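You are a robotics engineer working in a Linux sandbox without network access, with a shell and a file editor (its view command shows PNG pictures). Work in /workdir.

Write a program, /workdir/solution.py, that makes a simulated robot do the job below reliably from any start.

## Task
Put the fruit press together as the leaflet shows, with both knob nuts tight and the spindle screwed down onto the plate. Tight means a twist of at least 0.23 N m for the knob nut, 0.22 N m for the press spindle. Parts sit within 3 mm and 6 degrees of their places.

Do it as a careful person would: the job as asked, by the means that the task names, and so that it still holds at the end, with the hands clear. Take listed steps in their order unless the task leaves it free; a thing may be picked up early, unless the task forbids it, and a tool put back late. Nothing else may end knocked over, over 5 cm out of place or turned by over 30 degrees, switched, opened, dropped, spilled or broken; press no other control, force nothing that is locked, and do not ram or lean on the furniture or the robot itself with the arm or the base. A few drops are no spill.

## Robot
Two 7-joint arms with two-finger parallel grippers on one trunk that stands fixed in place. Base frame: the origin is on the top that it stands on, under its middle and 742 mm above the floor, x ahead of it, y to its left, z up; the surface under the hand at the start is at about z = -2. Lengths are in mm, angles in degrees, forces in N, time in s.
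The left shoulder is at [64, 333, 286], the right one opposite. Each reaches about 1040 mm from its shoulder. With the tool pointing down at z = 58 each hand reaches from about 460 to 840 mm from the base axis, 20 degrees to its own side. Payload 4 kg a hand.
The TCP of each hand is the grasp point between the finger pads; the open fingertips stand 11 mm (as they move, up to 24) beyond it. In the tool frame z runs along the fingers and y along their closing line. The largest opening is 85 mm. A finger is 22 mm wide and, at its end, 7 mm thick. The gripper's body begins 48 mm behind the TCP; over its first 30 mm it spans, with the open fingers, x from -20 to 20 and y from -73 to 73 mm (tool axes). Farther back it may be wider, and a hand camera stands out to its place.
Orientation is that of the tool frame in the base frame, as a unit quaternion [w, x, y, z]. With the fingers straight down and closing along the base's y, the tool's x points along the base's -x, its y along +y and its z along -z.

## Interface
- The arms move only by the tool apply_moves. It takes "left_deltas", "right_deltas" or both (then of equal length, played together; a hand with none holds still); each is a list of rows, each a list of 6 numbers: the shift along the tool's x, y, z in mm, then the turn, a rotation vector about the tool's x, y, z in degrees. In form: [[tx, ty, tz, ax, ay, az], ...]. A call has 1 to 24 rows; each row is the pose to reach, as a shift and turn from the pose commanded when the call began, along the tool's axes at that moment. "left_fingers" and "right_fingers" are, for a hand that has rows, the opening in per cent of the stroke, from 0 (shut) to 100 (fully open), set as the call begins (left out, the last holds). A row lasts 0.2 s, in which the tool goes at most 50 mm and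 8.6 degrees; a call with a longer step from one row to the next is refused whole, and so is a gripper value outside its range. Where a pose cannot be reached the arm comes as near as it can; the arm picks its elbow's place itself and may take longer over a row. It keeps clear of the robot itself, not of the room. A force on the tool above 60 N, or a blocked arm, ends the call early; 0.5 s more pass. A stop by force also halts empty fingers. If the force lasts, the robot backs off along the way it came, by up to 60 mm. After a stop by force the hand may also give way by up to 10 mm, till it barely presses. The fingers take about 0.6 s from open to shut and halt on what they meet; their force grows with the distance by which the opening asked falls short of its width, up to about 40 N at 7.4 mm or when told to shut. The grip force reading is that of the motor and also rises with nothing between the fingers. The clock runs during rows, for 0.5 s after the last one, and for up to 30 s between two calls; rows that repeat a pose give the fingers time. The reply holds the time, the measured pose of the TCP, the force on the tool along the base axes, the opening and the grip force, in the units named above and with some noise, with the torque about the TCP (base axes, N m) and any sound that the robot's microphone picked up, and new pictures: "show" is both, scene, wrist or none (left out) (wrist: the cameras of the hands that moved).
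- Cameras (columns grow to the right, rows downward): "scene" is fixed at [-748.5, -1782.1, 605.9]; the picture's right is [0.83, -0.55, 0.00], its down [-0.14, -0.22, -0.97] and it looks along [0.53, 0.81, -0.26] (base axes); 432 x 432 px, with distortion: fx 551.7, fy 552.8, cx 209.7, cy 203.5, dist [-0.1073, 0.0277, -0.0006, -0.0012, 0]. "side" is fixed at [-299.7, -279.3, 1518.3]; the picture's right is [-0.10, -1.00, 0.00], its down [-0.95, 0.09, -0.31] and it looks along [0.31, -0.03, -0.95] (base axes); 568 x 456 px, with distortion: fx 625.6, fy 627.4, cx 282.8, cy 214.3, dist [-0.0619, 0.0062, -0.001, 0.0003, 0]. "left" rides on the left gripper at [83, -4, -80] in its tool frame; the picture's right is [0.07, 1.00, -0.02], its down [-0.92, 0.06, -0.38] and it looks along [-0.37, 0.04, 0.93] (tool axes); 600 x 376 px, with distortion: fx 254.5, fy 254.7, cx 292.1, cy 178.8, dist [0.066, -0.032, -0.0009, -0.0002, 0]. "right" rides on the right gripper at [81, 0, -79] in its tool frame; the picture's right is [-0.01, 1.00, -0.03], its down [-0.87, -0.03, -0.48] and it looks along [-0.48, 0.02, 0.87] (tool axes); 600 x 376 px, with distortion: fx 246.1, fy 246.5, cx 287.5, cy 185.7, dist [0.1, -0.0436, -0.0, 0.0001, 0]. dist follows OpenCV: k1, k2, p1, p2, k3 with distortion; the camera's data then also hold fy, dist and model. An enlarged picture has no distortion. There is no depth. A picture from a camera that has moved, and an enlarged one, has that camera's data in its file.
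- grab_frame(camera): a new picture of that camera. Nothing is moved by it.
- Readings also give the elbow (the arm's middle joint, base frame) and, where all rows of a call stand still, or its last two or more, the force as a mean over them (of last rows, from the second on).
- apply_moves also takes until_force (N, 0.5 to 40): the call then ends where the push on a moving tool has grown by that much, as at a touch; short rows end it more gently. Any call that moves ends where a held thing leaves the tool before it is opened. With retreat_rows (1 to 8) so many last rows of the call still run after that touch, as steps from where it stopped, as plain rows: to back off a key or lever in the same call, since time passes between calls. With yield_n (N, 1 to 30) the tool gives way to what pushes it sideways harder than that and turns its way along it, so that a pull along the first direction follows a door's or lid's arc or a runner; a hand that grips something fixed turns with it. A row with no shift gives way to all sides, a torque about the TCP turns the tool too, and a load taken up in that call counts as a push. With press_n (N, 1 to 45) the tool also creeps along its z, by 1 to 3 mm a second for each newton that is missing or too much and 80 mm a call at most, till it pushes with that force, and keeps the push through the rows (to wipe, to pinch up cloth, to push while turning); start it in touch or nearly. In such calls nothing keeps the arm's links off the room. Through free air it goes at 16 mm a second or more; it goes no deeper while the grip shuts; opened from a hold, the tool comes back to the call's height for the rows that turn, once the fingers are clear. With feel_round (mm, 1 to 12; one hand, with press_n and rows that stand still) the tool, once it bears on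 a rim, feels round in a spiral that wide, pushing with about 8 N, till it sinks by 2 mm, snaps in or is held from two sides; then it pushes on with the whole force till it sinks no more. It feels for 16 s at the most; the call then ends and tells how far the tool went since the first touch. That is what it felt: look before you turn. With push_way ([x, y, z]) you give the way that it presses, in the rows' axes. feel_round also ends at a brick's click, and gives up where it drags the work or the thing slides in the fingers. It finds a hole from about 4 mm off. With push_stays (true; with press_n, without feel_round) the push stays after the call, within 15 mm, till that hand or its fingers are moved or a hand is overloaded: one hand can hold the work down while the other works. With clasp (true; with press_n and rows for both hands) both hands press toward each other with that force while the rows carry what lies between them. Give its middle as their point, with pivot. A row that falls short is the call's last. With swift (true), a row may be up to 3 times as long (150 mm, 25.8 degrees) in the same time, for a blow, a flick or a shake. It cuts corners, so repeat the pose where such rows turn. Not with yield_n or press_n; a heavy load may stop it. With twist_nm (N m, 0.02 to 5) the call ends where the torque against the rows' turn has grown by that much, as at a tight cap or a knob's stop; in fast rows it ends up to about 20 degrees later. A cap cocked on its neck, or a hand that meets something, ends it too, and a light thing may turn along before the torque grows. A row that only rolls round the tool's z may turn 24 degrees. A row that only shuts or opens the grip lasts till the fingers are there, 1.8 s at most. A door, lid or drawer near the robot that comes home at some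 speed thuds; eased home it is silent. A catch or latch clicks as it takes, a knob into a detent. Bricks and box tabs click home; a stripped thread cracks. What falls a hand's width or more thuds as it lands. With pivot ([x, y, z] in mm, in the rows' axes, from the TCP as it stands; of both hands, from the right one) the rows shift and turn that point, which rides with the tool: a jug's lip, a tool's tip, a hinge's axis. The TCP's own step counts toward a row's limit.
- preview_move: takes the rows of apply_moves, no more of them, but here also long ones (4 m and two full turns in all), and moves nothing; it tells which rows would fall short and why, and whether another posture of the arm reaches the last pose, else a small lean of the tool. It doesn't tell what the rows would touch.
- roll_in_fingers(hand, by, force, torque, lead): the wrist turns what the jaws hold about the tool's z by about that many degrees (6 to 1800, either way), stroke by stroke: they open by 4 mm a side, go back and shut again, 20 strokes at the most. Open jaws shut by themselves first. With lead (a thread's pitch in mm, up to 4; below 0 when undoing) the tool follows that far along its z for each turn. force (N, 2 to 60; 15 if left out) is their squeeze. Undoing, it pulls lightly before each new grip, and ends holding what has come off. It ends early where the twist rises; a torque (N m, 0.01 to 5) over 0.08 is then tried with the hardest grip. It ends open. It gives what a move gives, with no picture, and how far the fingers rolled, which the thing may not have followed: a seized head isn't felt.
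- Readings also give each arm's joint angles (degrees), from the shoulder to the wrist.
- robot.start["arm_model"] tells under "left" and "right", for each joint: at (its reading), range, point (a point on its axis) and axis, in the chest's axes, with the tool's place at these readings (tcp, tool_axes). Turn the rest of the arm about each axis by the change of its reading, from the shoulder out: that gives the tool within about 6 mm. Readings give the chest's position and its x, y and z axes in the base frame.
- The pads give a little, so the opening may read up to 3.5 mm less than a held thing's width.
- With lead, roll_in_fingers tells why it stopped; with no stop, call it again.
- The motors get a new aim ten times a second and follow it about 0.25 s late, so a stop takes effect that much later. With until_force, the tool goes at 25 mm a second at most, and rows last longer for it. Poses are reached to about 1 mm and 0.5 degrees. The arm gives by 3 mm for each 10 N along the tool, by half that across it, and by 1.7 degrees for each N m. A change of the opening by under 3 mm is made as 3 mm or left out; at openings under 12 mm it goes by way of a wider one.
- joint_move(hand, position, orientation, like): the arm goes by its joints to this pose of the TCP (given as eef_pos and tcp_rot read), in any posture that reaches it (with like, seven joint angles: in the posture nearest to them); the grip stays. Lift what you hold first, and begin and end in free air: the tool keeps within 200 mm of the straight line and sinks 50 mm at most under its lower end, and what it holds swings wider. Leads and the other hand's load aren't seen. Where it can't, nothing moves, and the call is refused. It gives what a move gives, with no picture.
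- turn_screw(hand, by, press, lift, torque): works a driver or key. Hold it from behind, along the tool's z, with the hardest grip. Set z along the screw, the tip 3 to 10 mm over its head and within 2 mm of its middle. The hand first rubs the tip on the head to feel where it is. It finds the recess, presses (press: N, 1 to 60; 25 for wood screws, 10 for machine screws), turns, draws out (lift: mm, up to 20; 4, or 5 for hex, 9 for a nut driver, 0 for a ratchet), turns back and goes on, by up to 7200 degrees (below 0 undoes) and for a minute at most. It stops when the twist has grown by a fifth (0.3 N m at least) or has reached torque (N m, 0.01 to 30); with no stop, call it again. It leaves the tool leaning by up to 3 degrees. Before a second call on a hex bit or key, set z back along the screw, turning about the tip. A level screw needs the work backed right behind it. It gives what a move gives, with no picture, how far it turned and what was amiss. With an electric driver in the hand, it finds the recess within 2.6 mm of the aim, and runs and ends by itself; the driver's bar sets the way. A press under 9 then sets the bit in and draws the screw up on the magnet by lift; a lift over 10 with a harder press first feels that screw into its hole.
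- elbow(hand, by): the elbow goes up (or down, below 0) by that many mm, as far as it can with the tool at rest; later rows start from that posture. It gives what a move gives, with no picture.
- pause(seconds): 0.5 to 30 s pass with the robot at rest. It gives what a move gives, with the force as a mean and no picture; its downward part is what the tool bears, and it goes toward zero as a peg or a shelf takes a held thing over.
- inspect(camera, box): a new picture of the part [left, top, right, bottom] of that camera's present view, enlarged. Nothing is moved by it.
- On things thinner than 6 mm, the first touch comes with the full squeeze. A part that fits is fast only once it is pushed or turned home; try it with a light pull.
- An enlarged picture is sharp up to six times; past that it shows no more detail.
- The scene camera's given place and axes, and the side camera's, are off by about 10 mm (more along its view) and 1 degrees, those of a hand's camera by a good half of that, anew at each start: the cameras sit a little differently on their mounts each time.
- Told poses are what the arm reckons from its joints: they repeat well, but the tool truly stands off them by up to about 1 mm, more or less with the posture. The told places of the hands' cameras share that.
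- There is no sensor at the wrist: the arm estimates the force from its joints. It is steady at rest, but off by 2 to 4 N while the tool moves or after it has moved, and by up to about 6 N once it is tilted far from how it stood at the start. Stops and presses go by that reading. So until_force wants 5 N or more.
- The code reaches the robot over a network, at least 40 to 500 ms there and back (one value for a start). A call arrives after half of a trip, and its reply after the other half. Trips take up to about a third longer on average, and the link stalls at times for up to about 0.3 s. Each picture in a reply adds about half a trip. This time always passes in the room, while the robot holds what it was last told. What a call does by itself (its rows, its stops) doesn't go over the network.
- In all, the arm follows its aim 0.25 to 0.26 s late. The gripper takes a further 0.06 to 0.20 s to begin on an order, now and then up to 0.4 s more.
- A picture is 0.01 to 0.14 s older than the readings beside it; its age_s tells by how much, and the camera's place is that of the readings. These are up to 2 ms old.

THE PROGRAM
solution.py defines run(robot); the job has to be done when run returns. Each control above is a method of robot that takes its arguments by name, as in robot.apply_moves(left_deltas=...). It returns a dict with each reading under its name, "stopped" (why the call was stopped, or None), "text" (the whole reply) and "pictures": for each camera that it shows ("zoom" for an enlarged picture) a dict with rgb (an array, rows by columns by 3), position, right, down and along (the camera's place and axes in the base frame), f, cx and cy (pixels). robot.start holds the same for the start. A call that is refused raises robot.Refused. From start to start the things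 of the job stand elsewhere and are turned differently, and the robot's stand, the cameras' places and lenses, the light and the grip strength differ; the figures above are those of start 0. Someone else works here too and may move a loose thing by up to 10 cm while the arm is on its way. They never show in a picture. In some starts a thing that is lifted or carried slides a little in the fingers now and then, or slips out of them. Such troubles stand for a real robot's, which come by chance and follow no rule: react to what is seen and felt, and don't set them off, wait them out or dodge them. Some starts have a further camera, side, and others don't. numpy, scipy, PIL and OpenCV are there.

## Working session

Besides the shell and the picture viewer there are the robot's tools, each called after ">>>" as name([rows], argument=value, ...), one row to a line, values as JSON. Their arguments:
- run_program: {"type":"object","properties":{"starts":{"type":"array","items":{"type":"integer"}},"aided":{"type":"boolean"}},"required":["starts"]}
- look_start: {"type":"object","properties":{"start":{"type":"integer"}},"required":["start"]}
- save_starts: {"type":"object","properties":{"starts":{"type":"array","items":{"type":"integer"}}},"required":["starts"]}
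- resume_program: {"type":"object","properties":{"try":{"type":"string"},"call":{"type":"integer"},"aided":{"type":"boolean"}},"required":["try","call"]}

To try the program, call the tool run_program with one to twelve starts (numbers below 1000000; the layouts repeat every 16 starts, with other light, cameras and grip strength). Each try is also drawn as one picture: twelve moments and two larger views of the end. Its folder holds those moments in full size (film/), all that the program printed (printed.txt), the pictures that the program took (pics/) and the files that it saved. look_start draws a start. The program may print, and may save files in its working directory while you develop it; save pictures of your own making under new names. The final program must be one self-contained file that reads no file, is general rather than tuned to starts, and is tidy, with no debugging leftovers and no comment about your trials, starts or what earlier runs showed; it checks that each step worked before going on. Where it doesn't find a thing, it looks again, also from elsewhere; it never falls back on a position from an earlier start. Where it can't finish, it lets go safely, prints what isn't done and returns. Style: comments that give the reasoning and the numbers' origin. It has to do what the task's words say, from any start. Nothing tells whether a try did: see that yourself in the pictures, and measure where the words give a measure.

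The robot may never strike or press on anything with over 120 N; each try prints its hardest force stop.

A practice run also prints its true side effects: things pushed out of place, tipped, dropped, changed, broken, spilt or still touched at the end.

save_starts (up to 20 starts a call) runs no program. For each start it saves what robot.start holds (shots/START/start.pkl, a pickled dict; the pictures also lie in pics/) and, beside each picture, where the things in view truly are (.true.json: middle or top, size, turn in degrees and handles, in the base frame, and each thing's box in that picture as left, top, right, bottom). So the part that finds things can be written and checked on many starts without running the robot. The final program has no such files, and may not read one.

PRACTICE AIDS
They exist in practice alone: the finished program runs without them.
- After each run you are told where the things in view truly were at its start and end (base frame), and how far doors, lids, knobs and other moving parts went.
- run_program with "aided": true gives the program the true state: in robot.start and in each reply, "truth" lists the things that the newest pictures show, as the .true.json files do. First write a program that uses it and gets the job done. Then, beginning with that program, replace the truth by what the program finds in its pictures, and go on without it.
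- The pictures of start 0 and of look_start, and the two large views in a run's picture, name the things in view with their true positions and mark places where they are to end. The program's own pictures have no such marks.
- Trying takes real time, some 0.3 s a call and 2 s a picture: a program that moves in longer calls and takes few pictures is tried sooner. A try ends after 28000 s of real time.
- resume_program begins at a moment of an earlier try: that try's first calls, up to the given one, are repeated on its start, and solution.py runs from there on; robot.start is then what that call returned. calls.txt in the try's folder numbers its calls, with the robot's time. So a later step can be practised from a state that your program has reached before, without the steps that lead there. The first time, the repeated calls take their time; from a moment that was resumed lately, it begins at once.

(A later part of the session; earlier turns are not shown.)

```bash
cd /workdir && cat src/70_arm.py src/80_bench.py
```

```text
# ------------------------------------------------------------------------------ the arms

class Arm:
    """One arm, always used with its elbow up, in the plane of shoulder and wrist."""

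    UPPER, FORE, HAND = 420.8, 314.3, 309.5  # between the joints' points in arm_model

    def __init__(self, robot, name):
        self.robot, self.name, self.side = robot, name, 1 if name == "left" else -1
        self.foot = np.array(robot.start["arm_model"][name]["point"][0]) * (1, 1, 0)
        self.shoulder = self.foot + 286 * UP
        self.mount, self.parked = Pose(), False
        self.load = self.grip = self.hold = None  # what it carries, how, and where in the tool's frame
        self.read(robot.start)
        self.aim = self.pose  # rows count from the pose last commanded
        self.first = View(robot.start["pictures"][name], self.mount, self.pose)

    def read(self, reply):
        w, x, y, z = reply[self.name + "_tcp_rot"]
        self.pose = Pose(reply[self.name + "_eef_pos"], Rotation.from_quat([x, y, z, w]).as_matrix())
        self.opening = reply[self.name + "_opening"]
        self.angles = np.array(reply[self.name + "_joint angles"])
        self.force, self.torque = np.array(reply[self.name + "_ft_force"]), np.array(reply[self.name + "_torque"])
        if self.load:
            self.load.pose = self.pose @ self.hold

    def imagine(self, pose, opening, load=None, hold=None):
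        """Gives a copy of the arm a state from which to plan."""
        self.aim, self.angles, self.opening, self.load, self.hold = pose, self.joints(pose), opening, load, hold

    def note(self, reply, aim):
        """Takes in the reply to a move toward `aim`. Returns why it stopped early, or None."""
        self.read(reply)
        self.aim = aim if aim and not reply["stopped"] else self.pose
        if self.load and ("left the tool" in reply["text"] or self.opening < self.grip.width - 7):
            load, self.load = self.load, None
            load.lost = True
            raise Trouble(f"the {load.name} slipped out of the fingers")
        return reply["stopped"]

    # Kinematics. The right arm is the left one's mirror image.

    def joints(self, pose):
        """The joint angles for a pose, or None where the arm is too short."""
        wrist = pose.p - self.HAND * pose.R[:, 2] - self.shoulder
        bend = (wrist @ wrist - self.UPPER ** 2 - self.FORE ** 2) / (2 * self.UPPER * self.FORE)
        if abs(bend) > 1:
            return None
        bend = np.arccos(bend)
        lift = np.arctan2(np.hypot(wrist[0], wrist[1]), wrist[2]) - np.arctan2(
            self.FORE * np.sin(bend), self.UPPER + self.FORE * np.cos(bend))
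        rest = (turn(z=bearing(wrist)) @ turn(y=np.degrees(lift + bend))).T @ pose.R
        angles = np.degrees([-np.arctan2(wrist[1], wrist[0]), lift, 0, bend, np.arctan2(rest[1, 2], rest[0, 2]),
                             np.arccos(np.clip(rest[2, 2], -1, 1)), np.arctan2(-rest[2, 1], rest[2, 0])])
        angles[::2] *= self.side
        return angles

    def links(self, angles):
        """The elbow, the wrist and the tool's pose at these joint angles."""
        swing, twist, roll, spin = angles[::2] * self.side
        upper = turn(z=-swing) @ turn(y=angles[1])
        fore = upper @ turn(z=twist) @ turn(y=angles[3])
        tool = fore @ turn(z=roll) @ turn(y=angles[5]) @ turn(z=spin + 180)
        elbow = self.shoulder + self.UPPER * upper[:, 2]
        wrist = elbow + self.FORE * fore[:, 2]
        return elbow, wrist, Pose(wrist + self.HAND * tool[:, 2], tool)

    def reaches(self, pose):
        """Whether elbow and wrist are within their ranges at a pose."""
        q = self.joints(pose)
        return q is not None and 3 < q[3] < 145 and q[5] < 117 and abs(q[6]) < 172

    def strain(self, pose):
        """Grows toward the joints' ends and toward a straight elbow or wrist; infinite there."""
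        q = self.joints(pose)
        if q is None:
            return np.inf
        room = np.array([150 - abs(q[0]), q[3] - 14, 144 - q[3], 115 - abs(q[4]), q[5] - 8, 115 - q[5], 168 - abs(q[6])])
        return np.inf if room.min() <= 0 else (12 / (room + 3)).sum()

    def spheres(self, pose, opening):
        """Hand and forearm at a pose, as centres and radii."""
        elbow, wrist, _ = self.links(self.joints(pose))
        hand, forearm = np.vstack([finger_spheres(round(opening)), PALM]), np.array(beads(wrist, elbow, 50))
        return np.vstack([pose(hand[:, :3]), forearm[:, :3]]), np.r_[hand[:, 3], forearm[:, 3]]

    # Moves

    def rows(self, poses):
        """Poses as rows from the aim; their turns run on smoothly past half a turn."""
        rows, last = [], np.zeros(3)
        for pose in poses:
            step = self.aim.inverse() @ pose
            vector = turn_vector(step.R)
            last = min((vector + whole * unit(vector) for whole in (0, -360, 360)), key=lambda v: np.linalg.norm(v - last))
            rows.append(np.r_[step.p, last].tolist())
        return rows

    def way(self, goal, step=45.0, start=None):
        """A straight way in steps that keep under the rows' limits."""
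        start = start or self.aim
        change = start.inverse() @ goal
        vector = turn_vector(change.R)
        rolls = np.abs(np.r_[change.p, vector[:2]]).max() < 1e-6
        count = 1 + int(max(np.linalg.norm(change.p) / step, np.linalg.norm(vector) / (23 if rolls else 8)))
        return [start @ Pose(change.p * share, turn(*vector * share)) for share in np.arange(1, count + 1) / count]

    def follow(self, poses, opening=None, **options):
        """Plays poses as rows. Returns why the robot stopped early, or None."""
        if opening is not None:
            options[self.name + "_fingers"] = float(np.clip(100 * opening / STROKE, 0, 100))
        for first in range(0, len(poses), 24):
            part = poses[first:first + 24]
            reply = self.robot.apply_moves(**{self.name + "_deltas": self.rows(part)}, **options)
            if self.note(reply, None if "press_n" in options else part[-1]):
                return reply["stopped"]
        return None

    def roll(self, angle, step, pitch=0.0, **options):
        """Turns about the tool's own axis, following a thread of that pitch."""
        angles = np.linspace(0, angle, 1 + int(np.ceil(abs(angle) / step)))[1:]
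        return self.follow([self.aim @ upright(pitch * a / 360 * UP, a) for a in angles], **options)

    def go(self, goal, step=45.0, **options):
        """A straight move through free air."""
        stopped = self.follow(self.way(goal, step) + [goal], **options)
        if not stopped and np.linalg.norm(self.pose.p - goal.p) > 2.5:
            self.aim = self.pose  # a stop or a press has left the robot's aim off its pose
            stopped = self.follow(self.way(goal, step) + [goal], **options)
        if stopped or np.linalg.norm(self.pose.p - goal.p) > 4:
            self.aim = self.pose
            raise Trouble(f"the {self.name} hand did not arrive ({stopped or 'out of reach'})")

    def trim(self, goal, within=0.4):
        """Takes out what friction in the joints has left of the way to a goal. Tiny moves
        stick, but coming down again from a little higher repeats the same error."""
        point = self.hold.p if self.load else np.zeros(3)
        for _ in range(5):
            miss, skew = goal(point) - self.pose(point), turn_vector(goal.R @ self.pose.R.T)[2]
            if np.linalg.norm(miss[:2]) < within and abs(skew) < within:
                break
            aim = self.aim.shifted(0.7 * miss).spun(0.7 * skew)
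            self.follow([aim.raised(z) for z in (5, 8, 5.3, 2.7, 0, 0)])

    def set_fingers(self, opening):
        self.follow([self.aim] * 4, opening)

    def shut(self, thing, grip):
        """The pads give, so the opening may read up to 3.5 mm under the width."""
        self.set_fingers(0)
        if not -4.5 < self.opening - grip.width < 2.5:
            raise Trouble(f"the fingers shut to {self.opening} mm, which doesn't suit the {thing.name}")

    def swing(self, goal):
        """Moves joint by joint, which unlike rows doesn't let the elbow drift aside. Arcs of
        at most 80 degrees keep within the 200 mm from the straight line that are allowed."""
        start, end = self.angles, self.joints(goal)
        stages = [(self.links(q)[2], q) for q in np.linspace(start, end, 2 + int(abs(end[0] - start[0]) / 80))[1:-1]]
        for pose, angles in stages + [(goal, end)]:
            x, y, z, w = Rotation.from_matrix(pose.R).as_quat()
            stopped = self.note(self.robot.joint_move(hand=self.name, position=pose.p.tolist(),
                                                      orientation=[w, x, y, z], like=angles.tolist()), pose)
            if stopped:
                raise Trouble(f"the {self.name} arm was stopped ({stopped})")

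    def station(self, azimuth, spin=0.0, reach=312.0, z=400.0, tilt=0.0):
        """A lookout high over the table. At 312 mm the upper arm stands upright."""
        return Pose(self.foot + reach * heading(azimuth) + z * UP, hand_axes(azimuth + spin, tilt))

    def facing(self, point, distance, yaw, slant=0.0):
        """The pose from which the camera looks down on a point, 15 degrees off the tool's
        axis: that is near the picture's middle, yet clear of the fingers."""
        axes, eye = hand_axes(yaw, 15 + slant), self.first.tool.inverse()(self.first.eye.p)
        return Pose(point - axes @ (eye + distance * turn(y=-15)[:, 2]), axes)

    def park(self):
        """Stands up like a candle, which leaves the whole table to the other arm."""
        if not self.parked:
            self.swing(self.links(np.array([0, 0, 0, 20.0, 0, 30, 0]))[2])
            self.parked = True

    def unpark(self):
        if self.parked:
            self.swing(self.station(0))
            self.parked = False

    # Pictures

    def calibrate(self, views):
        """Finds how the camera truly sits on the hand, and corrects the views."""
        def adopt(mount):
            self.mount = mount
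            for view in views + [self.first]:
                view.eye = view.told @ mount
        adopt(calibrate(views))
        adopt(self.mount.shifted(-self.first.told.R.T @ self.first.tool.R @ fingertip_offset(views)))

    def look(self):
        return View(self.robot.grab_frame(camera=self.name)["pictures"][self.name], self.mount, self.pose)

    def zoom(self, points, margin):
        """An enlarged picture of points and `margin` mm around them."""
        around = np.vstack([points + margin * heading(a) for a in range(0, 360, 45)])
        pixels = self.first.project((self.first.tool @ self.pose.inverse())(around))
        low = np.clip(pixels.min(0), 0, self.first.size - 50)
        high = np.clip(pixels.max(0), low + 50, self.first.size)
        reply = self.robot.inspect(camera=self.name, box=np.r_[low, high].tolist())
        return View(reply["pictures"]["zoom"], self.mount, self.pose)


def look_from(stations):
    """Moves arms together, each to its pose in `stations`, and returns a view from each."""
    ways = {arm: arm.way(pose) for arm, pose in stations.items()}
    count = max(map(len, ways.values())) + 2  # the picture may be older than the readings
    rows = {arm.name + "_deltas": arm.rows(way + way[-1:] * (count - len(way))) for arm, way in ways.items()}
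    reply = next(iter(stations)).robot.apply_moves(show="wrist", **rows)
    for arm, pose in stations.items():
        arm.note(reply, pose)
    return {arm: View(reply["pictures"][arm.name], arm.mount, arm.pose) for arm in stations}


# ------------------------------------------------------------------------------ the bench

class Bench:
    """What stands where, how to see it, and how to get a hand there."""

    SEEN = 0.42  # chance edges support up to a third of an outline, its own ones over half

    def __init__(self, robot):
        self.robot = robot
        self.arms = [Arm(robot, "left"), Arm(robot, "right")]
        self.things, self.spread = [], []  # all that is known; the places where the kit was laid out
        self.table, self.scale = 0.0, 1.0

    # Finding things

    def sweep(self, azimuths, spins, nod=True):
        """Views all round from one lookout for each arm. Nodding gives them other slants."""
        turning = {arm: -arm.side if arm.angles[6] > 0 else arm.side for arm in azimuths}
        for arm, azimuth in azimuths.items():
            arm.swing(arm.station(azimuth, spins[0] * turning[arm]))
        shots = []
        for spin in spins:
            for shape in ((), (380, 400, -20), (240, 370, 25), ()) if nod and spin == 0 else ((),):
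                shots.append(look_from({arm: arm.station(azimuth, spin * turning[arm], *shape)
                                        for arm, azimuth in azimuths.items()}))
        return shots

    def survey(self):
        """Looks over the table, calibrates both cameras and finds the scale and the press."""
        self.things = [Pole(Pose())]
        left, right = sorted(self.arms, key=lambda arm: arm.name)
        for arm in self.arms:
            arm.unpark()
        look_from({arm: arm.aim.raised(max(0, 330 - arm.pose.p[2])) for arm in self.arms})
        spins = (140, 70, 0, -70, -140)
        shots = self.sweep({right: 0, left: -55}, spins) + self.sweep({left: 0, right: 55}, spins)
        for arm in self.arms:
            arm.calibrate([shot[arm] for shot in shots])
        views = [view for shot in shots for view in shot.values()]
        press = Press(Chart(views, (0, -650), (750, 650)).seek(Press.pattern, -4, 0.96, range(0, 360, 3))[0][1], 0.96)
        # The arm next to the press does most of the work, and the kit lies all round it.
        self.arms.sort(key=lambda arm: np.linalg.norm(press.pose.p - arm.foot))
        main, helper = self.arms
        helper.swing(helper.station(0, -helper.side * helper.angles[6]))
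        helper.park()
        views += [shot[main] for shot in self.sweep({main: 55 * main.side}, (100, 0, -100), nod=False)]
        self.chart = Chart(views, (-160, -950), (900, 950))
        self.gauge(views)
        self.press = self.find(Press)

    def gauge(self, views):
        """The table's height and the kit's scale, from the white ring, which shows best."""
        disc = np.vstack([arc(0 * UP, 74, BRIGHT, count=80), arc(0 * UP, 41, DARK, count=50)])
        _, top, scale = max(((*self.chart.seek(disc, z, scale, [0])[0], scale) for z in np.arange(9.0, 36, 4)
                             for scale in np.arange(0.88, 1.09, 0.025)), key=lambda found: found[0])
        _, pose = self.chart.seek(Ring.pattern, top.p[2] - Ring.TOP * scale, scale, range(0, 360, 6))[0]
        near = sorted((view for view in views if view.contains(view.project(pose.p), 20)),
                      key=lambda view: np.linalg.norm(view.eye.p - pose.p))[:14]
        x, _ = settle(lambda x, view: moved(Ring.face, pose @ upright(x[:3], x[3]), scale + x[4]),
                      near, (3, 3, 3, 3, 0.02), 8, 0.6)
        self.table, self.scale = pose.p[2] + x[2], scale + x[4]

    def vacant(self, points, *without):
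        """Whether points are away from the middles of all things known so far."""
        return np.all([apart(points, thing.pose.p) > 28 for thing in self.things if thing not in without], axis=0)

    def find(self, kind, where=None, lift=0.0):
        """Adds the best match of a kind in the survey."""
        yaws = np.arange(0, 360 / kind.symmetry, 3) if kind.symmetry else [0]
        _, pose = self.chart.seek(kind.pattern, self.table + lift * self.scale, self.scale, yaws, 1, where or self.vacant)[0]
        self.things.append(kind(pose, self.scale))
        return self.things[-1]

    def find_leaflet(self):
        """It stands behind the press and faces it, and it has a size of its own."""
        def behind(points):
            p = self.press.pose.inverse()(points)
            return (np.abs(p[..., 0] - 300) < 110) & (np.abs(p[..., 1]) < 250)
        yaws = self.press.pose.yaw + np.arange(-24, 25, 2)
        _, pose, size = max(((*self.chart.seek(Leaflet.pattern, self.table, size, yaws, 1, behind)[0], size)
                             for size in (0.94, 0.98, 1.02)), key=lambda found: found[0])
        self.things.append(Leaflet(pose, size))

    def visible(self, arm, view, thing):
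        """The samples of a thing's outline that neither the fingers nor other things hide."""
        eye = view.eye.p
        outline = moved(thing.outline(thing.pose.inverse()(eye) / thing.scale), thing.pose, thing.scale)
        sight, spheres = outline[:, :3] - eye, finger_spheres(round(arm.opening))
        centres = view.tool(spheres[:, :3]) - eye
        share = np.clip(sight @ centres.T / (sight ** 2).sum(1, keepdims=True), 0, 1)
        shown = (np.linalg.norm(share[..., None] * sight[:, None] - centres, axis=-1) > spheres[:, 3]).all(1)
        along = outline[:, None, :3] - unit(sight)[:, None] * np.arange(4, 170, 4)[:, None]
        for other in self.things:
            if other is not thing and other.distance(thing.pose.p) < 200:
                hit = (other.distance(along, solid_below=False) < -0.5) & (along[..., 2] < eye[2])
                shown &= ~hit.any(1)
        return outline[shown & view.contains(view.project(outline[:, :3]), 4)]

    def measure(self, arm, thing, spread, reach, frame=None, guesses=np.zeros((1, 6)), stances=(None,), fine=0.3):
        """Fits a thing's outline to a close picture, or to one from each of the hand's `stances`.
        Returns its pose and the share that is seen.

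        The fit starts from each of the `guesses` and has the leeway `spread`, both in mm and
        degrees along and about the axes of `frame`."""
        frame, sights, fits = frame or thing.pose, {}, [(thing.pose, 0.0)]

        def change(x):
            return frame @ Pose(x[:3], turn(*x[3:])) @ frame.inverse()
        for stance in stances:
            if stance:
                arm.go(stance, 25)
            view = arm.zoom(np.vstack([(change(guess) @ thing.pose)(thing.rims()) for guess in guesses]), reach + 3)
            sights[view] = self.visible(arm, view, thing)
        for guess in guesses if min(map(len, sights.values())) >= 15 else ():
            x, supports = settle(lambda x, view: moved(sights[view], change(guess + x)), list(sights), spread, reach, fine)
            shares = [weakest(view, moved(sights[view], change(guess + x)), support) for view, support in zip(sights, supports)]
            fits.append((change(guess + x) @ thing.pose, np.mean(shares)))
        return max(fits, key=lambda fit: fit[1])

    def confirm(self, arm, thing, reach=3.0):
        """Updates a standing thing's pose from a close picture; False if it isn't there."""
        spread = (reach / 2, reach / 2, 0.5, 0, 0, reach / 2 if thing.symmetry else 0)
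        pose, seen = self.measure(arm, thing, spread, reach)
        if seen > self.SEEN:
            thing.pose = pose
        return seen > self.SEEN

    def confirm_hold(self, arm):
        """Updates where the load sits in the fingers.

        One picture tells little about distance, so a small shift is put down to sliding
        downward and swinging. A larger one is believed only if it fits clearly better, and
        then the distance has to be taken from the load's size in the picture after all."""
        thing, pads = arm.load, upright(arm.pose((0, 0, fingertip(arm.opening) - 10)), arm.pose.yaw)
        pose, seen = self.measure(arm, thing, (0.25, 1, 2, thing.sag, thing.swivel, 0.5), 4, pads)
        if seen < 0.8:
            slides = np.array([(x, 0, z, 0, swing, 0) for x in (0, -4, 4) for z in (0, -5, -10) for swing in (0, -3, 3)])
            slid, better = self.measure(arm, thing, (1, 1, 2, thing.sag, Thing.swivel, 0.5), 4, pads, slides)
            if better > seen + 0.1 + 0.01 * np.linalg.norm(slid.p - pose.p):
                pose, seen = slid, better
        if seen > self.SEEN:
            shift, thing.pose = (pose @ thing.pose.inverse())(pads.p) - pads.p, pose
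            if np.linalg.norm(shift) > 1:
                thing.pose, _ = self.measure(arm, thing, (4, 1, 4, thing.sag, thing.swivel, 0.5), 2, pads, fine=0.08)
            arm.hold = arm.pose.inverse() @ thing.pose

    def pinpoint(self, thing, stance):
        """Updates a round thing's place from two opposite sides, so that what is left of the
        camera's error cancels; False if it isn't seen. stance(yaw) gives the hand's pose."""
        arm = self.arms[0]
        costs = np.array([self.effort(arm, stance(yaw), STROKE, 0, self.obstacles(arm)) for yaw in range(0, 360, 15)])
        costs = costs[:12] + costs[12:]
        if costs.min() == np.inf:
            raise Trouble(f"the hand can't look at the {thing.name} from two sides")
        sights = {}
        for pose, sign in sorted(((stance(15 * costs.argmin() + 90 + 90 * sign), sign) for sign in (-1, 1)),
                                 key=lambda side: abs(arm.joints(side[0])[6] - arm.angles[6])):
            self.travel(arm, pose, STROKE)
            view = arm.zoom(thing.pose(thing.rims()), 10)
            sights[view] = self.visible(arm, view, thing), sign
        if min(len(outline) for outline, _ in sights.values()) < 15:
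            return False

        def fit(guess):
            def trace(x, view):
                outline, sign = sights[view]
                return moved(outline, Pose(guess + x[:3] + sign * np.r_[x[3:], 0]))
            x, supports = settle(trace, list(sights), (2, 2, 4, 0.4, 0.4), 5)
            return guess + x[:3], np.mean([weakest(view, trace(x, view), support) for view, support in zip(sights, supports)])
        shift, seen = max((fit(z * UP) for z in (0, -5, 5)), key=lambda found: found[1])
        if seen > self.SEEN:
            thing.pose = thing.pose.shifted(shift)
        return seen > self.SEEN

    def lookouts(self, arm, point, distance=360):
        """The easiest pose from which to look down on a point, and the easiest on another side."""
        obstacles = self.obstacles(arm)
        poses = [(self.effort(arm, pose, STROKE, 0, obstacles) + abs(slant) / 5, pose)
                 for yaw, slant in product(range(0, 360, 20), range(-45, 31, 15))
                 for pose in [arm.facing(point, distance, yaw, slant)]]
        poses = [pose for cost, pose in sorted(poses, key=lambda option: option[0]) if cost < np.inf]
        return poses[:1] + [pose for pose in poses if abs(wrap(pose.yaw - poses[0].yaw)) > 75][:1]

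    def spot(self, arm, thing):
        """Searches the hand camera's present picture for a thing, and checks the best matches
        in close pictures. A holder and all that stands in it may have moved as one."""
        view = arm.look()
        middle = view.eye.p + view.eye.R[:, 2] * (self.table - view.eye.p[2]) / view.eye.R[2, 2]
        chart = Chart([view], middle - 330, middle + 330)
        groups = [([other for other in self.things if holder.distance(other.pose.p) < 0], range(-48, 49, 4))
                  for holder in self.things if isinstance(holder, (Rack, Block)) and holder.distance(thing.pose.p) < 0]
        groups.append(([thing], np.arange(0, 360 / thing.symmetry, 4) if thing.symmetry else [0]))
        for group, yaws in groups:
            was, origin = [member.pose for member in group], Pose(group[0].pose.p).inverse()
            pattern = np.vstack([moved(member.pattern, origin @ member.pose, member.scale) for member in group])
            for score, pose in chart.seek(pattern, self.table, 1.0, yaws, 2, lambda points: self.vacant(points, *group)):
                for member, old in zip(group, was):
                    member.pose = pose @ origin @ old
                if score > 0.1 and self.confirm(arm, thing, 8):
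                    return True
            for member, old in zip(group, was):
                member.pose = old
        return False

    def refind(self, arm, thing):
        """Looks for a thing from above its last place, then from above the rest of the kit."""
        searched = []
        for point in sorted([thing.pose.p, *self.spread], key=lambda p: np.linalg.norm(p - thing.pose.p)):
            if all(np.linalg.norm(point - other) > 150 for other in searched):
                for pose in self.lookouts(arm, point)[:1 if searched else 2]:
                    self.travel(arm, pose, STROKE)
                    if self.spot(arm, thing):
                        return
                searched.append(point)
                arm = self.arms[0]
        raise Trouble(f"the {thing.name} is nowhere to be seen")

    # Keeping clear

    def obstacles(self, arm, *without):
        robot = [(Column if other.name == arm.name else ParkedArm)(Pose(other.foot)) for other in self.arms]
        return [thing for thing in self.things if thing is not arm.load and thing not in without] + robot

    def gaps(self, arm, pose, opening, obstacles):
        """How far hand, forearm and load would be from each obstacle, and last from the table."""
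        centres, radii = arm.spheres(pose, opening)
        if arm.load:
            rims = (pose @ arm.hold)(arm.load.rims())
            centres, radii = np.vstack([centres, rims]), np.r_[radii, np.zeros(len(rims))]
        low = centres[:, 2] - radii
        gaps = []
        for thing in obstacles:
            near = (low < thing.pose.p[2] + thing.height + 40) & (apart(centres, thing.pose.p) < radii + thing.radius + 40)
            gaps.append((thing.distance(centres[near]) - radii[near]).min() if near.any() else 40)
        return np.minimum(gaps + [low.min() - self.table], 40)

    def effort(self, arm, pose, opening, rise, obstacles):
        """How awkward it is to come down on a pose from `rise` above; infinite if impossible."""
        strain = max(arm.strain(pose), arm.strain(pose.raised(rise)))
        if strain == np.inf:
            return strain
        gaps = self.gaps(arm, pose, opening, obstacles)
        return np.inf if gaps.min() < 1 else strain + (20 / gaps[:-1] - 0.5).sum()

    def route(self, arm, goal, opening):
        """The two corners of the lowest clear way up, across and down to a goal, or None."""
        obstacles = self.obstacles(arm)

        def lifted(pose, height, pull, veer):
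            """The pose at that height, drawn toward the lookout circle till the arm can hold it.
            Veering toward the circle's front takes it past the other arm."""
            home = arm.station((1 - veer) * bearing(pose.p - arm.foot), z=pose.p[2]).p - pose.p
            for share in np.linspace(pull, 1, 20):
                higher = pose.shifted(share * home).raised(max(0, height - pose.p[2]))
                if arm.strain(higher) < max(2.5, arm.strain(pose) + 0.1):
                    break
            return higher

        def room(poses, opening):
            if not all(map(arm.reaches, poses)):
                return -np.inf
            return min(self.gaps(arm, pose, opening, obstacles).min() for pose in poses)

        # 170 mm passes over the crate, the funnel and whatever else isn't charted. The swing
        # across is less exact than the straight legs, so it keeps 25 mm off if it can.
        hang = -(arm.aim.R @ arm.hold.p)[2] if arm.load else 24
        ends = np.minimum([room([arm.aim], arm.opening), room([goal], opening)], 20) - 1
        best, least = None, np.inf
        for veer, pull, extra in product((0, 1), (0, 0.5, 1, 0.2), range(0, 181, 30)):
            first, last = (lifted(pose, self.table + 170 + hang + extra, pull, veer) for pose in (arm.aim, goal))
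            if not (arm.reaches(first) and arm.reaches(last)):
                continue
            a, b = arm.joints(first) + arm.angles - arm.joints(arm.aim), arm.joints(last)
            across = [arm.links(q)[2] for q in np.linspace(a, b, 2 + int(np.abs((b - a) * (3, 3, 3, 3, 1, 1, 1)).max() / 6))]
            gaps = np.array([room(arm.way(first, 20), arm.opening), room(arm.way(goal, 20, last), opening),
                             room(across, min(arm.opening, opening))])
            if (gaps > np.minimum([*ends, max(ends.min(), 2)], (0, 0, 8))).all():
                lack = np.maximum(np.r_[ends, 25] - gaps, 0).sum()
                if lack < least - 2:
                    best, least = (first, last), lack
            if least < 2:
                break
        return best

    def travel(self, arm, goal, opening=None):
        """Parks the other arm and takes a hand to a goal in free air."""
        for other in self.arms:
            if other is not arm and not other.parked:
                self.travel(other, other.station(0))
                other.park()
        arm.unpark()
        corners = self.route(arm, goal, arm.opening if opening is None else opening)
        if not corners:
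            raise Trouble(f"the {arm.name} hand has no clear way")
        if np.linalg.norm(corners[0].p - arm.aim.p) > 1:
            arm.go(corners[0], 30)
        if opening is not None and opening < arm.opening - 5:
            arm.set_fingers(opening)
        arm.swing(corners[1])
        arm.go(goal, 14, opening=opening)  # slow enough for a force stop to end under 120 N
```

```bash
cd /workdir && cat src/50_hand.py src/60_things.py
```

```text
# ------------------------------------------------------------------------------ the hand

STROKE = 85.0


def hand_axes(yaw, tilt=0.0):
    """Fingers down and the camera on the side `yaw`; a tilt above zero raises the camera.

    The tilt is about the closing line, so the pads stay parallel to upright faces."""
    return turn(z=yaw) @ np.diag([1.0, -1.0, -1.0]) @ turn(y=tilt)


def fingertip(opening):
    """How far the tips stand beyond the TCP: an arc through the stated 11 and 24 mm."""
    return np.sqrt(57.5 ** 2 - (opening / 2 - 5.7) ** 2) - 33.1


def beads(a, b, radius, xs=(0,)):
    """Overlapping spheres (x, y, z, radius) from a to b, repeated at each offset in xs."""
    count = 2 + int(np.linalg.norm(np.subtract(b, a)) / (1.3 * radius))
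    return [(p[0] + x, p[1], p[2], radius) for p in np.linspace(a, b, count) for x in xs]


@lru_cache(maxsize=None)
def finger_spheres(opening):
    """The fingers in the tool's frame, as one hand's camera shows those of the other."""
    y, z = opening / 2, fingertip(opening)
    finger = np.array(beads((0, y + 3.7, z - 3.5), (0, y + 3.7, z - 35), 3.9, (-7.3, 0, 7.3))  # pad
                      + beads((0, y + 9, z - 11), (0, y + 9, z - 35), 5, (-3, 3))  # its backing
                      + beads((0, y + 7.5, z - 44), (0, 13, -78), 6.5, (-13, 0, 13))  # inner link
                      + beads((0, y + 14, z - 46), (0, y + 25, z - 51), 6.5, (-7, 7))  # knuckle
                      + beads((0, y + 25, z - 51), (0, 56 + y / 7, -64 - y / 2), 8, (-3, 3)))  # outer link
    return np.vstack([finger, finger * (1, -1, 1, 1)])


PALM = np.array(beads((0, -22, -70), (0, 22, -70), 21) + beads((0, -22, -90), (0, 22, -90), 21)
                + beads((0, 0, -130), (0, 0, -310), 45)  # coupling and wrist
                + beads((80, -6, -98), (80, 6, -98), 19) + beads((52, -4, -112), (52, 4, -112), 13)  # camera
                + beads((-42, -6, -97), (-42, 6, -97), 14)  # the box opposite it
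                + beads((55, -18, -178), (55, 18, -178), 28))  # the housing above it


def fingertip_offset(views):
    """By how much the open fingertips seem out of place, in the tool's frame.

    Far landmarks fix a camera's axes well, but its place only to a millimetre or two."""
    y, z = STROKE / 2 + 0.15, fingertip(STROKE)
    edges = np.array([[(-11, y, z - 30), (-11, y, z - 10)], [(-3, y, z), (9, y, z)],
                      [(11, y + 0.5, z), (11, y + 6.5, z)], [(11, y + 7.5, z - 2), (11, y + 7.5, z - 11)]])
    outline = np.vstack([line(b, a, DARK, 1) for a, b in edges] + [line(a, b, DARK, 1) for a, b in edges * (1, -1, 1)])
    return settle(lambda x, view: moved(outline, view.tool @ Pose(x)), views, (2, 2, 2), 4)[0]


# ------------------------------------------------------------------------------ the things
# All sizes were measured on the kit with the hand cameras. The whole kit is larger or smaller
# by one common factor, `scale`. A thing's frame lies in the middle of its foot.

Grip = namedtuple("Grip", "pose width opening cost")


def box(x, y, length, width, bottom, top):
    return x, y, length / 2, width / 2, 0, bottom, top


def drum(x, y, radius, bottom, top):
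    return x, y, 0, 0, radius, bottom, top


class Thing:
    """Something on the table. `blocks` enclose it; `pattern` is its outline from far above."""

    name, blocks, pattern = "", (), None
    symmetry = 1  # how many turns about its axis look alike; 0 for a round thing
    sag = 0.3  # by how many degrees it may droop across the pads
    swivel = 1.5  # by how many degrees it may swing between them
    rise = 25  # by how much it must be lifted to come free of its place
    play = 2.0  # by how much it may miss its counterpart and still slide in
    slack = 4.0  # by how much it may then seem too high

    def __init__(self, pose, scale=1.0):
        self.pose, self.scale = pose, scale
        self.stood = pose  # where it was last picked up
        self.lost = False  # it has left the fingers unasked, or wasn't where it had been put

    def outline(self, eye):
        """What an eye at this point of the thing's own frame sees of it."""
        return self.pattern

    def at(self, x=0.0, y=0.0, z=0.0, yaw=0.0):
        return self.pose @ upright(self.scale * np.array([x, y, z]), yaw)

    @property
    def height(self):
        return self.scale * max(block[6] for block in self.blocks)

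    @property
    def radius(self):
        return self.scale * max(np.hypot(abs(x) + a, abs(y) + b) + r for x, y, a, b, r, _, _ in self.blocks)

    def distance(self, points, solid_below=True):
        """From points to its surface. To a hand that comes from above, all under it is solid."""
        blocks = np.array(self.blocks, float)
        p = self.pose.inverse()(points)[..., None, :] / self.scale
        off = np.abs(p[..., :2] - blocks[:, :2]) - blocks[:, 2:4]
        side = np.linalg.norm(np.maximum(off, 0), axis=-1) + np.minimum(off.max(-1), 0) - blocks[:, 4]
        under = -np.inf if solid_below else blocks[:, 5] - p[..., 2]
        return self.scale * np.maximum(np.maximum(side, under), p[..., 2] - blocks[:, 6]).min(-1)

    def rims(self):
        """Points round the upper and lower edges of its blocks, in its own frame."""
        around = np.array([heading(a)[:2] for a in np.arange(0, 360, 22.5)])
        square = around / np.abs(around).max(1, keepdims=True)
        return self.scale * np.array([(*p, z) for x, y, a, b, r, bottom, top in self.blocks
                                      for p in (x, y) + square * (a, b) + around * r for z in (bottom, top)])

    def pinch(self, tip, yaw, tilt, width, spare, cost=0.0):
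        """A grip on `width` with the middle of the fingertips at `tip`, from `spare` mm wider."""
        axes, width = hand_axes(yaw, tilt), width * self.scale
        return Grip(Pose(self.scale * np.array(tip) - fingertip(width) * axes[:, 2], axes),
                    width, width + spare, cost + abs(tilt) / 12)


def slanted(depth, yaw, tilt):
    """The way from a point between the pads to the fingertips `depth` beyond it."""
    return depth * hand_axes(yaw, tilt)[:, 2]


class Press(Thing):
    """The base with its pan and posts; x points from the spout to the notch in the rim."""

    name = "press base"
    BOARD, FLOOR, RIM, SHOULDER, STUD = 20.7, 26, 45.1, 168, 202  # heights
    POSTS = (-103, 103)
    blocks = [box(7, 0, 193, 250, 0, BOARD), drum(0, 0, 80, 0, FLOOR), box(-95, 0, 34, 24, 0, 40),
              *[drum(0, y, r, 0, top) for y in POSTS for r, top in ((14, 29), (8, 168), (4, 202))]]
    board = np.vstack([rectangle((7, 0, BOARD), 193, 249.7, WARM, step=6),
                       *[arc((7.4 + x, y, 21.2), 5.5, -WARM, count=8) for x in (-81, 81) for y in (-108.7, 108.7)]])
    pattern = np.vstack([board, arc(RIM * UP, 79.8, -WARM, count=80), rectangle((-92, 0, 29), 25, 16, -WARM),
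                         *[arc((0, y, z), r, RED, count=12) for y in POSTS for z, r in ((29, 14), (166, 8))]])

    def outline(self, eye):
        parts = [self.board, arc(self.RIM * UP, 79.75, ANY, 90, 140), arc(self.RIM * UP, 79.75, ANY, -90, 140)]
        for y in self.POSTS:
            parts += [rod((0, y, 40), (0, y, 161), 7.9, eye, RED, 5), rod((0, y, 174), (0, y, 198), 3.9, eye, ANY)]
        return np.vstack(parts)


class Stud(Thing):
    """The threaded end of a post; its frame lies in the middle of its top face."""

    name, symmetry = "post's stud", 0
    blocks = [drum(0, 0, 4, -20, 0)]

    def outline(self, eye):
        """The thread's ridges could pass for the top face's rim; the post's red shoulder can't."""
        return np.vstack([arc(0 * UP, 3.0, ANY, count=24), rod(-9 * UP, -2 * UP, 4.0, eye, ANY, 1),
                          *[arc(-34.8 * UP, 7.9, RED, bearing(eye) + side, 56, 14) for side in (-118, 118)]])


class Ring(Thing):
    """The stave ring; x points to its blue tab."""

    name = "stave ring"
    TOP, SLOTS = 23, 52
    blocks = [drum(0, 0, 74, 0, TOP), box(85, 0, 22, 22, 15, TOP)]
    hole = np.vstack([arc(TOP * UP, 41, DARK, 0, 140, 20), arc(TOP * UP, 41, DARK, 180, 140, 20),
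                      line((8, -35, TOP), (8, 35, TOP), BRIGHT), line((-8, 35, TOP), (-8, -35, TOP), BRIGHT)])
    face = np.vstack([hole, arc(TOP * UP, 74, BRIGHT, 180, 335, 60),
                      *[rectangle(52 * heading(a) + 23 * UP, 9.9, 25.3, DARK, a, 4) for a in range(0, 360, 45)]])
    pattern = np.vstack([face, rectangle((85, 0, TOP), 22, 22, -WARM, step=1.5)])
    filled = False  # the staves hide its slots, and shade its hole

    def outline(self, eye):
        if not self.filled:
            return self.face
        tab = rectangle((85, 0, self.TOP), 22, 22, ANY, step=1.5)
        return np.vstack([edge(self.hole[:, :3], self.hole[:, 3:6], ANY), arc(self.TOP * UP, 74, BRIGHT, 180, 335, 90),
                          tab[tab[:, 0] > 76]])

    def grips(self):
        """By the bar across its middle. The bar runs from post to post, and so the hand must
        lean or stand off the middle for its camera to pass."""
        return [self.pinch(slanted(9, yaw, tilt) + (0, y, 16), yaw, tilt, 16, 10, abs(y) / 20)
                for yaw in (90, -90) for tilt in range(-20, 26, 5) for y in (0, -6, 6, -12, 12)]


def stave_section(thickness, z):
    """Flat on the inside, and outside an arc round the basket's middle."""
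    bow = [(thickness - 4.5 - 2.5 * (y / 17) ** 2, y, z) for y in (-17, -8.5, 0, 8.5, 17)]
    return np.array([(-4.5, -17, z), *bow, (-4.5, 17, z)])


class Stave(Thing):
    """A stave; x points to its curved outer side, and its frame lies under the tenon."""

    name, rise, play, slack = "stave", 30, 0.7, 8
    TENON, SHOULDER, TOP = 18, 85, 118
    blocks = [box(0, 0, 9, 24, 0, TENON), box(3.3, 0, 15.6, 34, TENON, SHOULDER), box(1, 0, 11, 34, SHOULDER, TOP)]
    PROFILE = np.array([(15.6, TENON), (15.6, SHOULDER), (11, SHOULDER), (11, 108), (6.5, TOP)])  # thickness, height
    pattern = polygon(stave_section(6.5, TOP), WARM)

    def encloses(self, points):
        """Whether points of its own frame lie a quarter of a millimetre or more within its body."""
        x, y, z = np.moveaxis(points, -1, 0)
        outside = np.interp(z, self.PROFILE[:, 1], self.PROFILE[:, 0]) - 4.5 - 2.5 * (y / 17) ** 2
        return np.min([x + 4.5, outside - x, 17 - np.abs(y), z - self.TENON, self.TOP - z], axis=0) > 0.25

    def outline(self, eye):
        """Its silhouette, its top face and the seam at the shoulder; the other creases hardly show."""
        tenon = np.array([(-4.5, -12, 0), (4.5, -12, 0), (4.5, 12, 0), (-4.5, 12, 0)])
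        tenon = solid([tenon, tenon + self.TENON * UP], eye, 1.2)
        seam = stave_section(11, self.SHOULDER)[[5, 6, 0, 1]]
        edges = np.vstack([solid([stave_section(*level) for level in self.PROFILE], eye, 1.5), tenon[tenon[:, 2] < 16],
                           *[line(a, b, ANY, 1.5) for a, b in zip(seam, seam[1:])]])
        sight = unit(eye - edges[:, :3])[:, None] * np.arange(1, 60)[:, None]
        hidden, backed = (self.encloses(edges[:, None, :3] + way * sight).any(1) for way in (1, -1))
        level = (edges[:, 2] == self.TOP) | (edges[:, 2] == self.SHOULDER) & (edges[:, 0] < 4)
        return edges[~hidden & (level | ~backed)]

    def grips(self):
        """By the faces of its upper end, or, where no neighbour is in the way, by its edges."""
        return [self.pinch(slanted(12, yaw, tilt) + (1, 0, 103), yaw, tilt, width, 10, cost)
                for yaw, width, cost in ((90, 11, 0), (-90, 11, 0), (0, 34, 0.5), (180, 34, 0.5))
                for tilt in range(-48, 49, 8)]


class Rack(Thing):
    name, symmetry = "stave rack", 2
    SEATS = [(27.7 * side, y, 4, 90 - 90 * side) for side in (-1, 1) for y in (-75, -25, 25, 75)]
    blocks = [box(0, 0, 100, 210, 0, 22)]
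    pattern = np.vstack([rectangle(22 * UP, 100, 210, DARK, step=5),
                         *[moved(Stave.pattern, upright(seat[:3], seat[3])) for seat in SEATS]])


class Hoop(Thing):
    name, symmetry, sag = "iron hoop", 0, 3.0
    INNER, OUTER, TOP, BEVEL = 59.0, 62.15, 22.2, 1.5
    blocks = [drum(0, 0, OUTER, 0, TOP)]
    # From afar and aslant, the thin wall looks like a band some 10 mm wide.
    pattern = np.vstack([arc(11 * UP, 66, DARK, count=60), arc(11 * UP, 55.5, BRIGHT, count=60)])

    def distance(self, points, solid_below=True):
        inside = self.scale * self.INNER - np.linalg.norm(self.pose.inverse()(points)[..., :2], axis=-1)
        return np.maximum(super().distance(points, solid_below), inside)

    def outline(self, eye):
        near, away = bearing(eye), np.hypot(eye[0], eye[1])
        if away < max(self.INNER, eye[2] / 3):  # from overhead, its upper rim is all that the staves leave in sight
            return np.vstack([arc(self.TOP * UP, self.OUTER, DARK - WARM, count=60),
                              arc(self.TOP * UP, self.INNER + self.BEVEL, DARK, count=60)])
        outer, inner = (2 * np.degrees(np.arccos(min(0.99, r / away))) for r in (self.OUTER, self.INNER))
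        return np.vstack([arc(z * UP, r, cue, middle, 0.92 * span, int(span / 5)) for z, r, cue, middle, span in (
            (0, self.OUTER, DARK, near, outer), (self.TOP, self.OUTER, DARK, near + 180, 360 - outer),
            (self.TOP - self.BEVEL, self.INNER, BRIGHT, near, inner),
            (self.BEVEL, self.INNER, BRIGHT, near + 180, 360 - inner))])

    def grips(self):
        """By the upper 9 mm of its wall, so that the rest can pass over the staves' bevels."""
        return [self.pinch(60.65 * heading(a) + 13 * UP, a + side, tilt, 3, 16, abs(tilt) / 5)
                for a in range(0, 360, 20) for side in (90, -90) for tilt in (0, -12, 12)]


class Plate(Thing):
    name, symmetry = "pressing plate", 0
    TOP = 103
    blocks = [drum(0, 0, 44, 0, 14), drum(0, 0, 13, 14, TOP)]
    pattern = np.vstack([arc(14 * UP, 44, WARM, count=50), arc(TOP * UP, 13, YELLOW, count=30)])

    def outline(self, eye):
        cap = arc(102.5 * UP, 13, ANY)
        if np.hypot(eye[0], eye[1]) < 30:  # from overhead, the cap hides the stem
            return np.vstack([cap, arc(13.5 * UP, 43.8, ANY, count=24)])
        return np.vstack([cap, arc(13.5 * UP, 43.8, ANY, count=50), rod(30 * UP, 98 * UP, 13, eye, ANY)])

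    def grips(self):
        return [self.pinch(slanted(11, yaw, tilt) + 91 * UP, yaw, tilt, 26, 14)
                for yaw in range(0, 360, 20) for tilt in range(-30, 31, 10)]


class Beam(Thing):
    name, symmetry, play = "cross beam", 2, 1.2
    TOP, BUSH = 24, 32
    blocks = [box(0, 0, 36, 244, 0, TOP), drum(0, 0, 14, TOP, BUSH)]
    pattern = np.vstack([rectangle(TOP * UP, 36, 244, RED, step=5), arc(BUSH * UP, 14, YELLOW, count=20)])

    def outline(self, eye):
        return np.vstack([rectangle(self.TOP * UP, 35.6, 243.6, ANY, step=4), arc(self.BUSH * UP, 14.1, ANY),
                          arc(self.BUSH * UP, 9.6, ANY, count=24),
                          *[arc((0, y, self.TOP), 4.65, ANY, count=16) for y in Press.POSTS]])

    def grips(self):
        return [self.pinch(slanted(8, yaw, tilt) + (0, y, 14), yaw, tilt, 36, 14, abs(y) / 20)
                for yaw in (90, -90) for tilt in range(-30, 31, 10) for y in (0, -30, 30, -55, 55)]


class Nut(Thing):
    name, symmetry, play = "knob nut", 0, 1.2
    TOP = 18
    LEAD_IN, PITCH = 3.2, 1.3  # how far it drops onto its stud unturned, and then with each turn
    CREEP = 2.0  # a turn in degrees that adds some 0.3 N m once it is seated
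    SCATTER = 0.2  # N m; of the twist's readings once it is seated
    DUCK = 0  # by how much the open fingers must rise to turn back round it
    blocks = [drum(0, 0, 17, 0, TOP)]
    pattern = np.vstack([arc(14 * UP, 16.5, DARK, count=30), arc(TOP * UP, 9, WARM, count=30)])

    def outline(self, eye):
        return np.vstack([arc(self.TOP * UP, 9.05, BRIGHT + WARM / 2), arc(self.TOP * UP, 4.26, ANY, count=18)])

    def grips(self):
        """A lowered camera sees the brass ring almost edge on, so that is a last resort."""
        return [self.pinch(slanted(6, yaw, tilt) + (10 + abs(tilt) / 7) * UP, yaw, tilt, 33, 14, min(tilt, 0) ** 2 / 250)
                for yaw in range(0, 360, 20) for tilt in range(-40, 51, 10)]


class Spindle(Thing):
    """The press spindle; x runs along its handle."""

    name, symmetry, rise, play = "press spindle", 2, 48, 1.2
    sag = swivel = 0  # it hangs plumb, which is truer than what its short hub can show
    HANDLE, TOP = 84, 96
    LEAD_IN, PITCH, CREEP, SCATTER, DUCK = 5, 7.4, 0.7, 0.06, 30
    blocks = [drum(0, 0, 7, 0, 72), drum(0, 0, 12, 72, TOP), box(0, 0, 110, 16, 76, 92)]
    pattern = np.vstack([rectangle((34, 0, 86), 42, 16, YELLOW), rectangle((-34, 0, 86), 42, 16, YELLOW),
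                         arc(TOP * UP, 12, -WARM, count=30)])

    def outline(self, eye):
        """Hub and handle only; the handle hides the shaft from a hand that holds it."""
        parts = [arc(self.TOP * UP, 11.25, ANY)]
        for side in (-1, 1):
            parts += [rod((24 * side, 0, self.HANDLE), (50 * side, 0, self.HANDLE), 8, eye, ANY, 2),
                      moved(arc(0 * UP, 7, ANY, 180 * (side * eye[0] < 0), 120, 10),
                            Pose((54.5 * side, 0, self.HANDLE), turn(y=90)))]
        return np.vstack(parts)

    def grips(self):
        """By the hub, with the handle passing between the pads."""
        return [self.pinch(slanted(11, yaw, tilt) + self.HANDLE * UP, yaw, tilt, 24, 14)
                for yaw in (0, 180) for tilt in range(-32, 33, 8)]


class Block(Thing):
    """The block in which the spindle stands, its tip 6 above the table."""

    name, symmetry = "spindle's block", 4
    blocks = [box(0, 0, 80, 80, 0, 42)]
    pattern = np.vstack([rectangle(42 * UP, 80, 80, WARM, step=5), arc(102 * UP, 12, -WARM, count=30)])


class Leaflet(Thing):
    """The leaflet's stand, a tent whose front rises from x = -100 to the ridge at x = 0."""

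    name = "leaflet"
    blocks = [box(0, 0, 215 * (1 - z / 290), 460, 0, z + 32) for z in range(0, 280, 32)]
    pattern = np.vstack([line((-100, 215, 0), (-100, -215, 0), BRIGHT, 6),
                         *[line((x + 12 * g, 218 * g, 2.76 * (x + 100)), (x - 12 * g, 218 * g, 2.76 * (x + 100)), BRIGHT, 2)
                           for x in (-88, -64, -40) for g in (-1, 1)]])


class Pole(Thing):
    """The robot's camera pole with its foot and bracket; it leans backward."""

    blocks = [drum(0, 0, 60, 0, 20), drum(0, 0, 48, 0, 80), box(-20, 0, 170, 60, 0, 135), box(-120, 0, 260, 50, 0, 1500)]


class Column(Thing):
    """An arm's foot up to its shoulder, with the 15 mm that the robot itself keeps clear of it."""

    blocks = [box(0, 0, 106, 106, 0, 10), drum(0, 0, 62, 0, 340)]


class ParkedArm(Thing):
    blocks = [drum(0, 0, 65, 0, 1500)]
```

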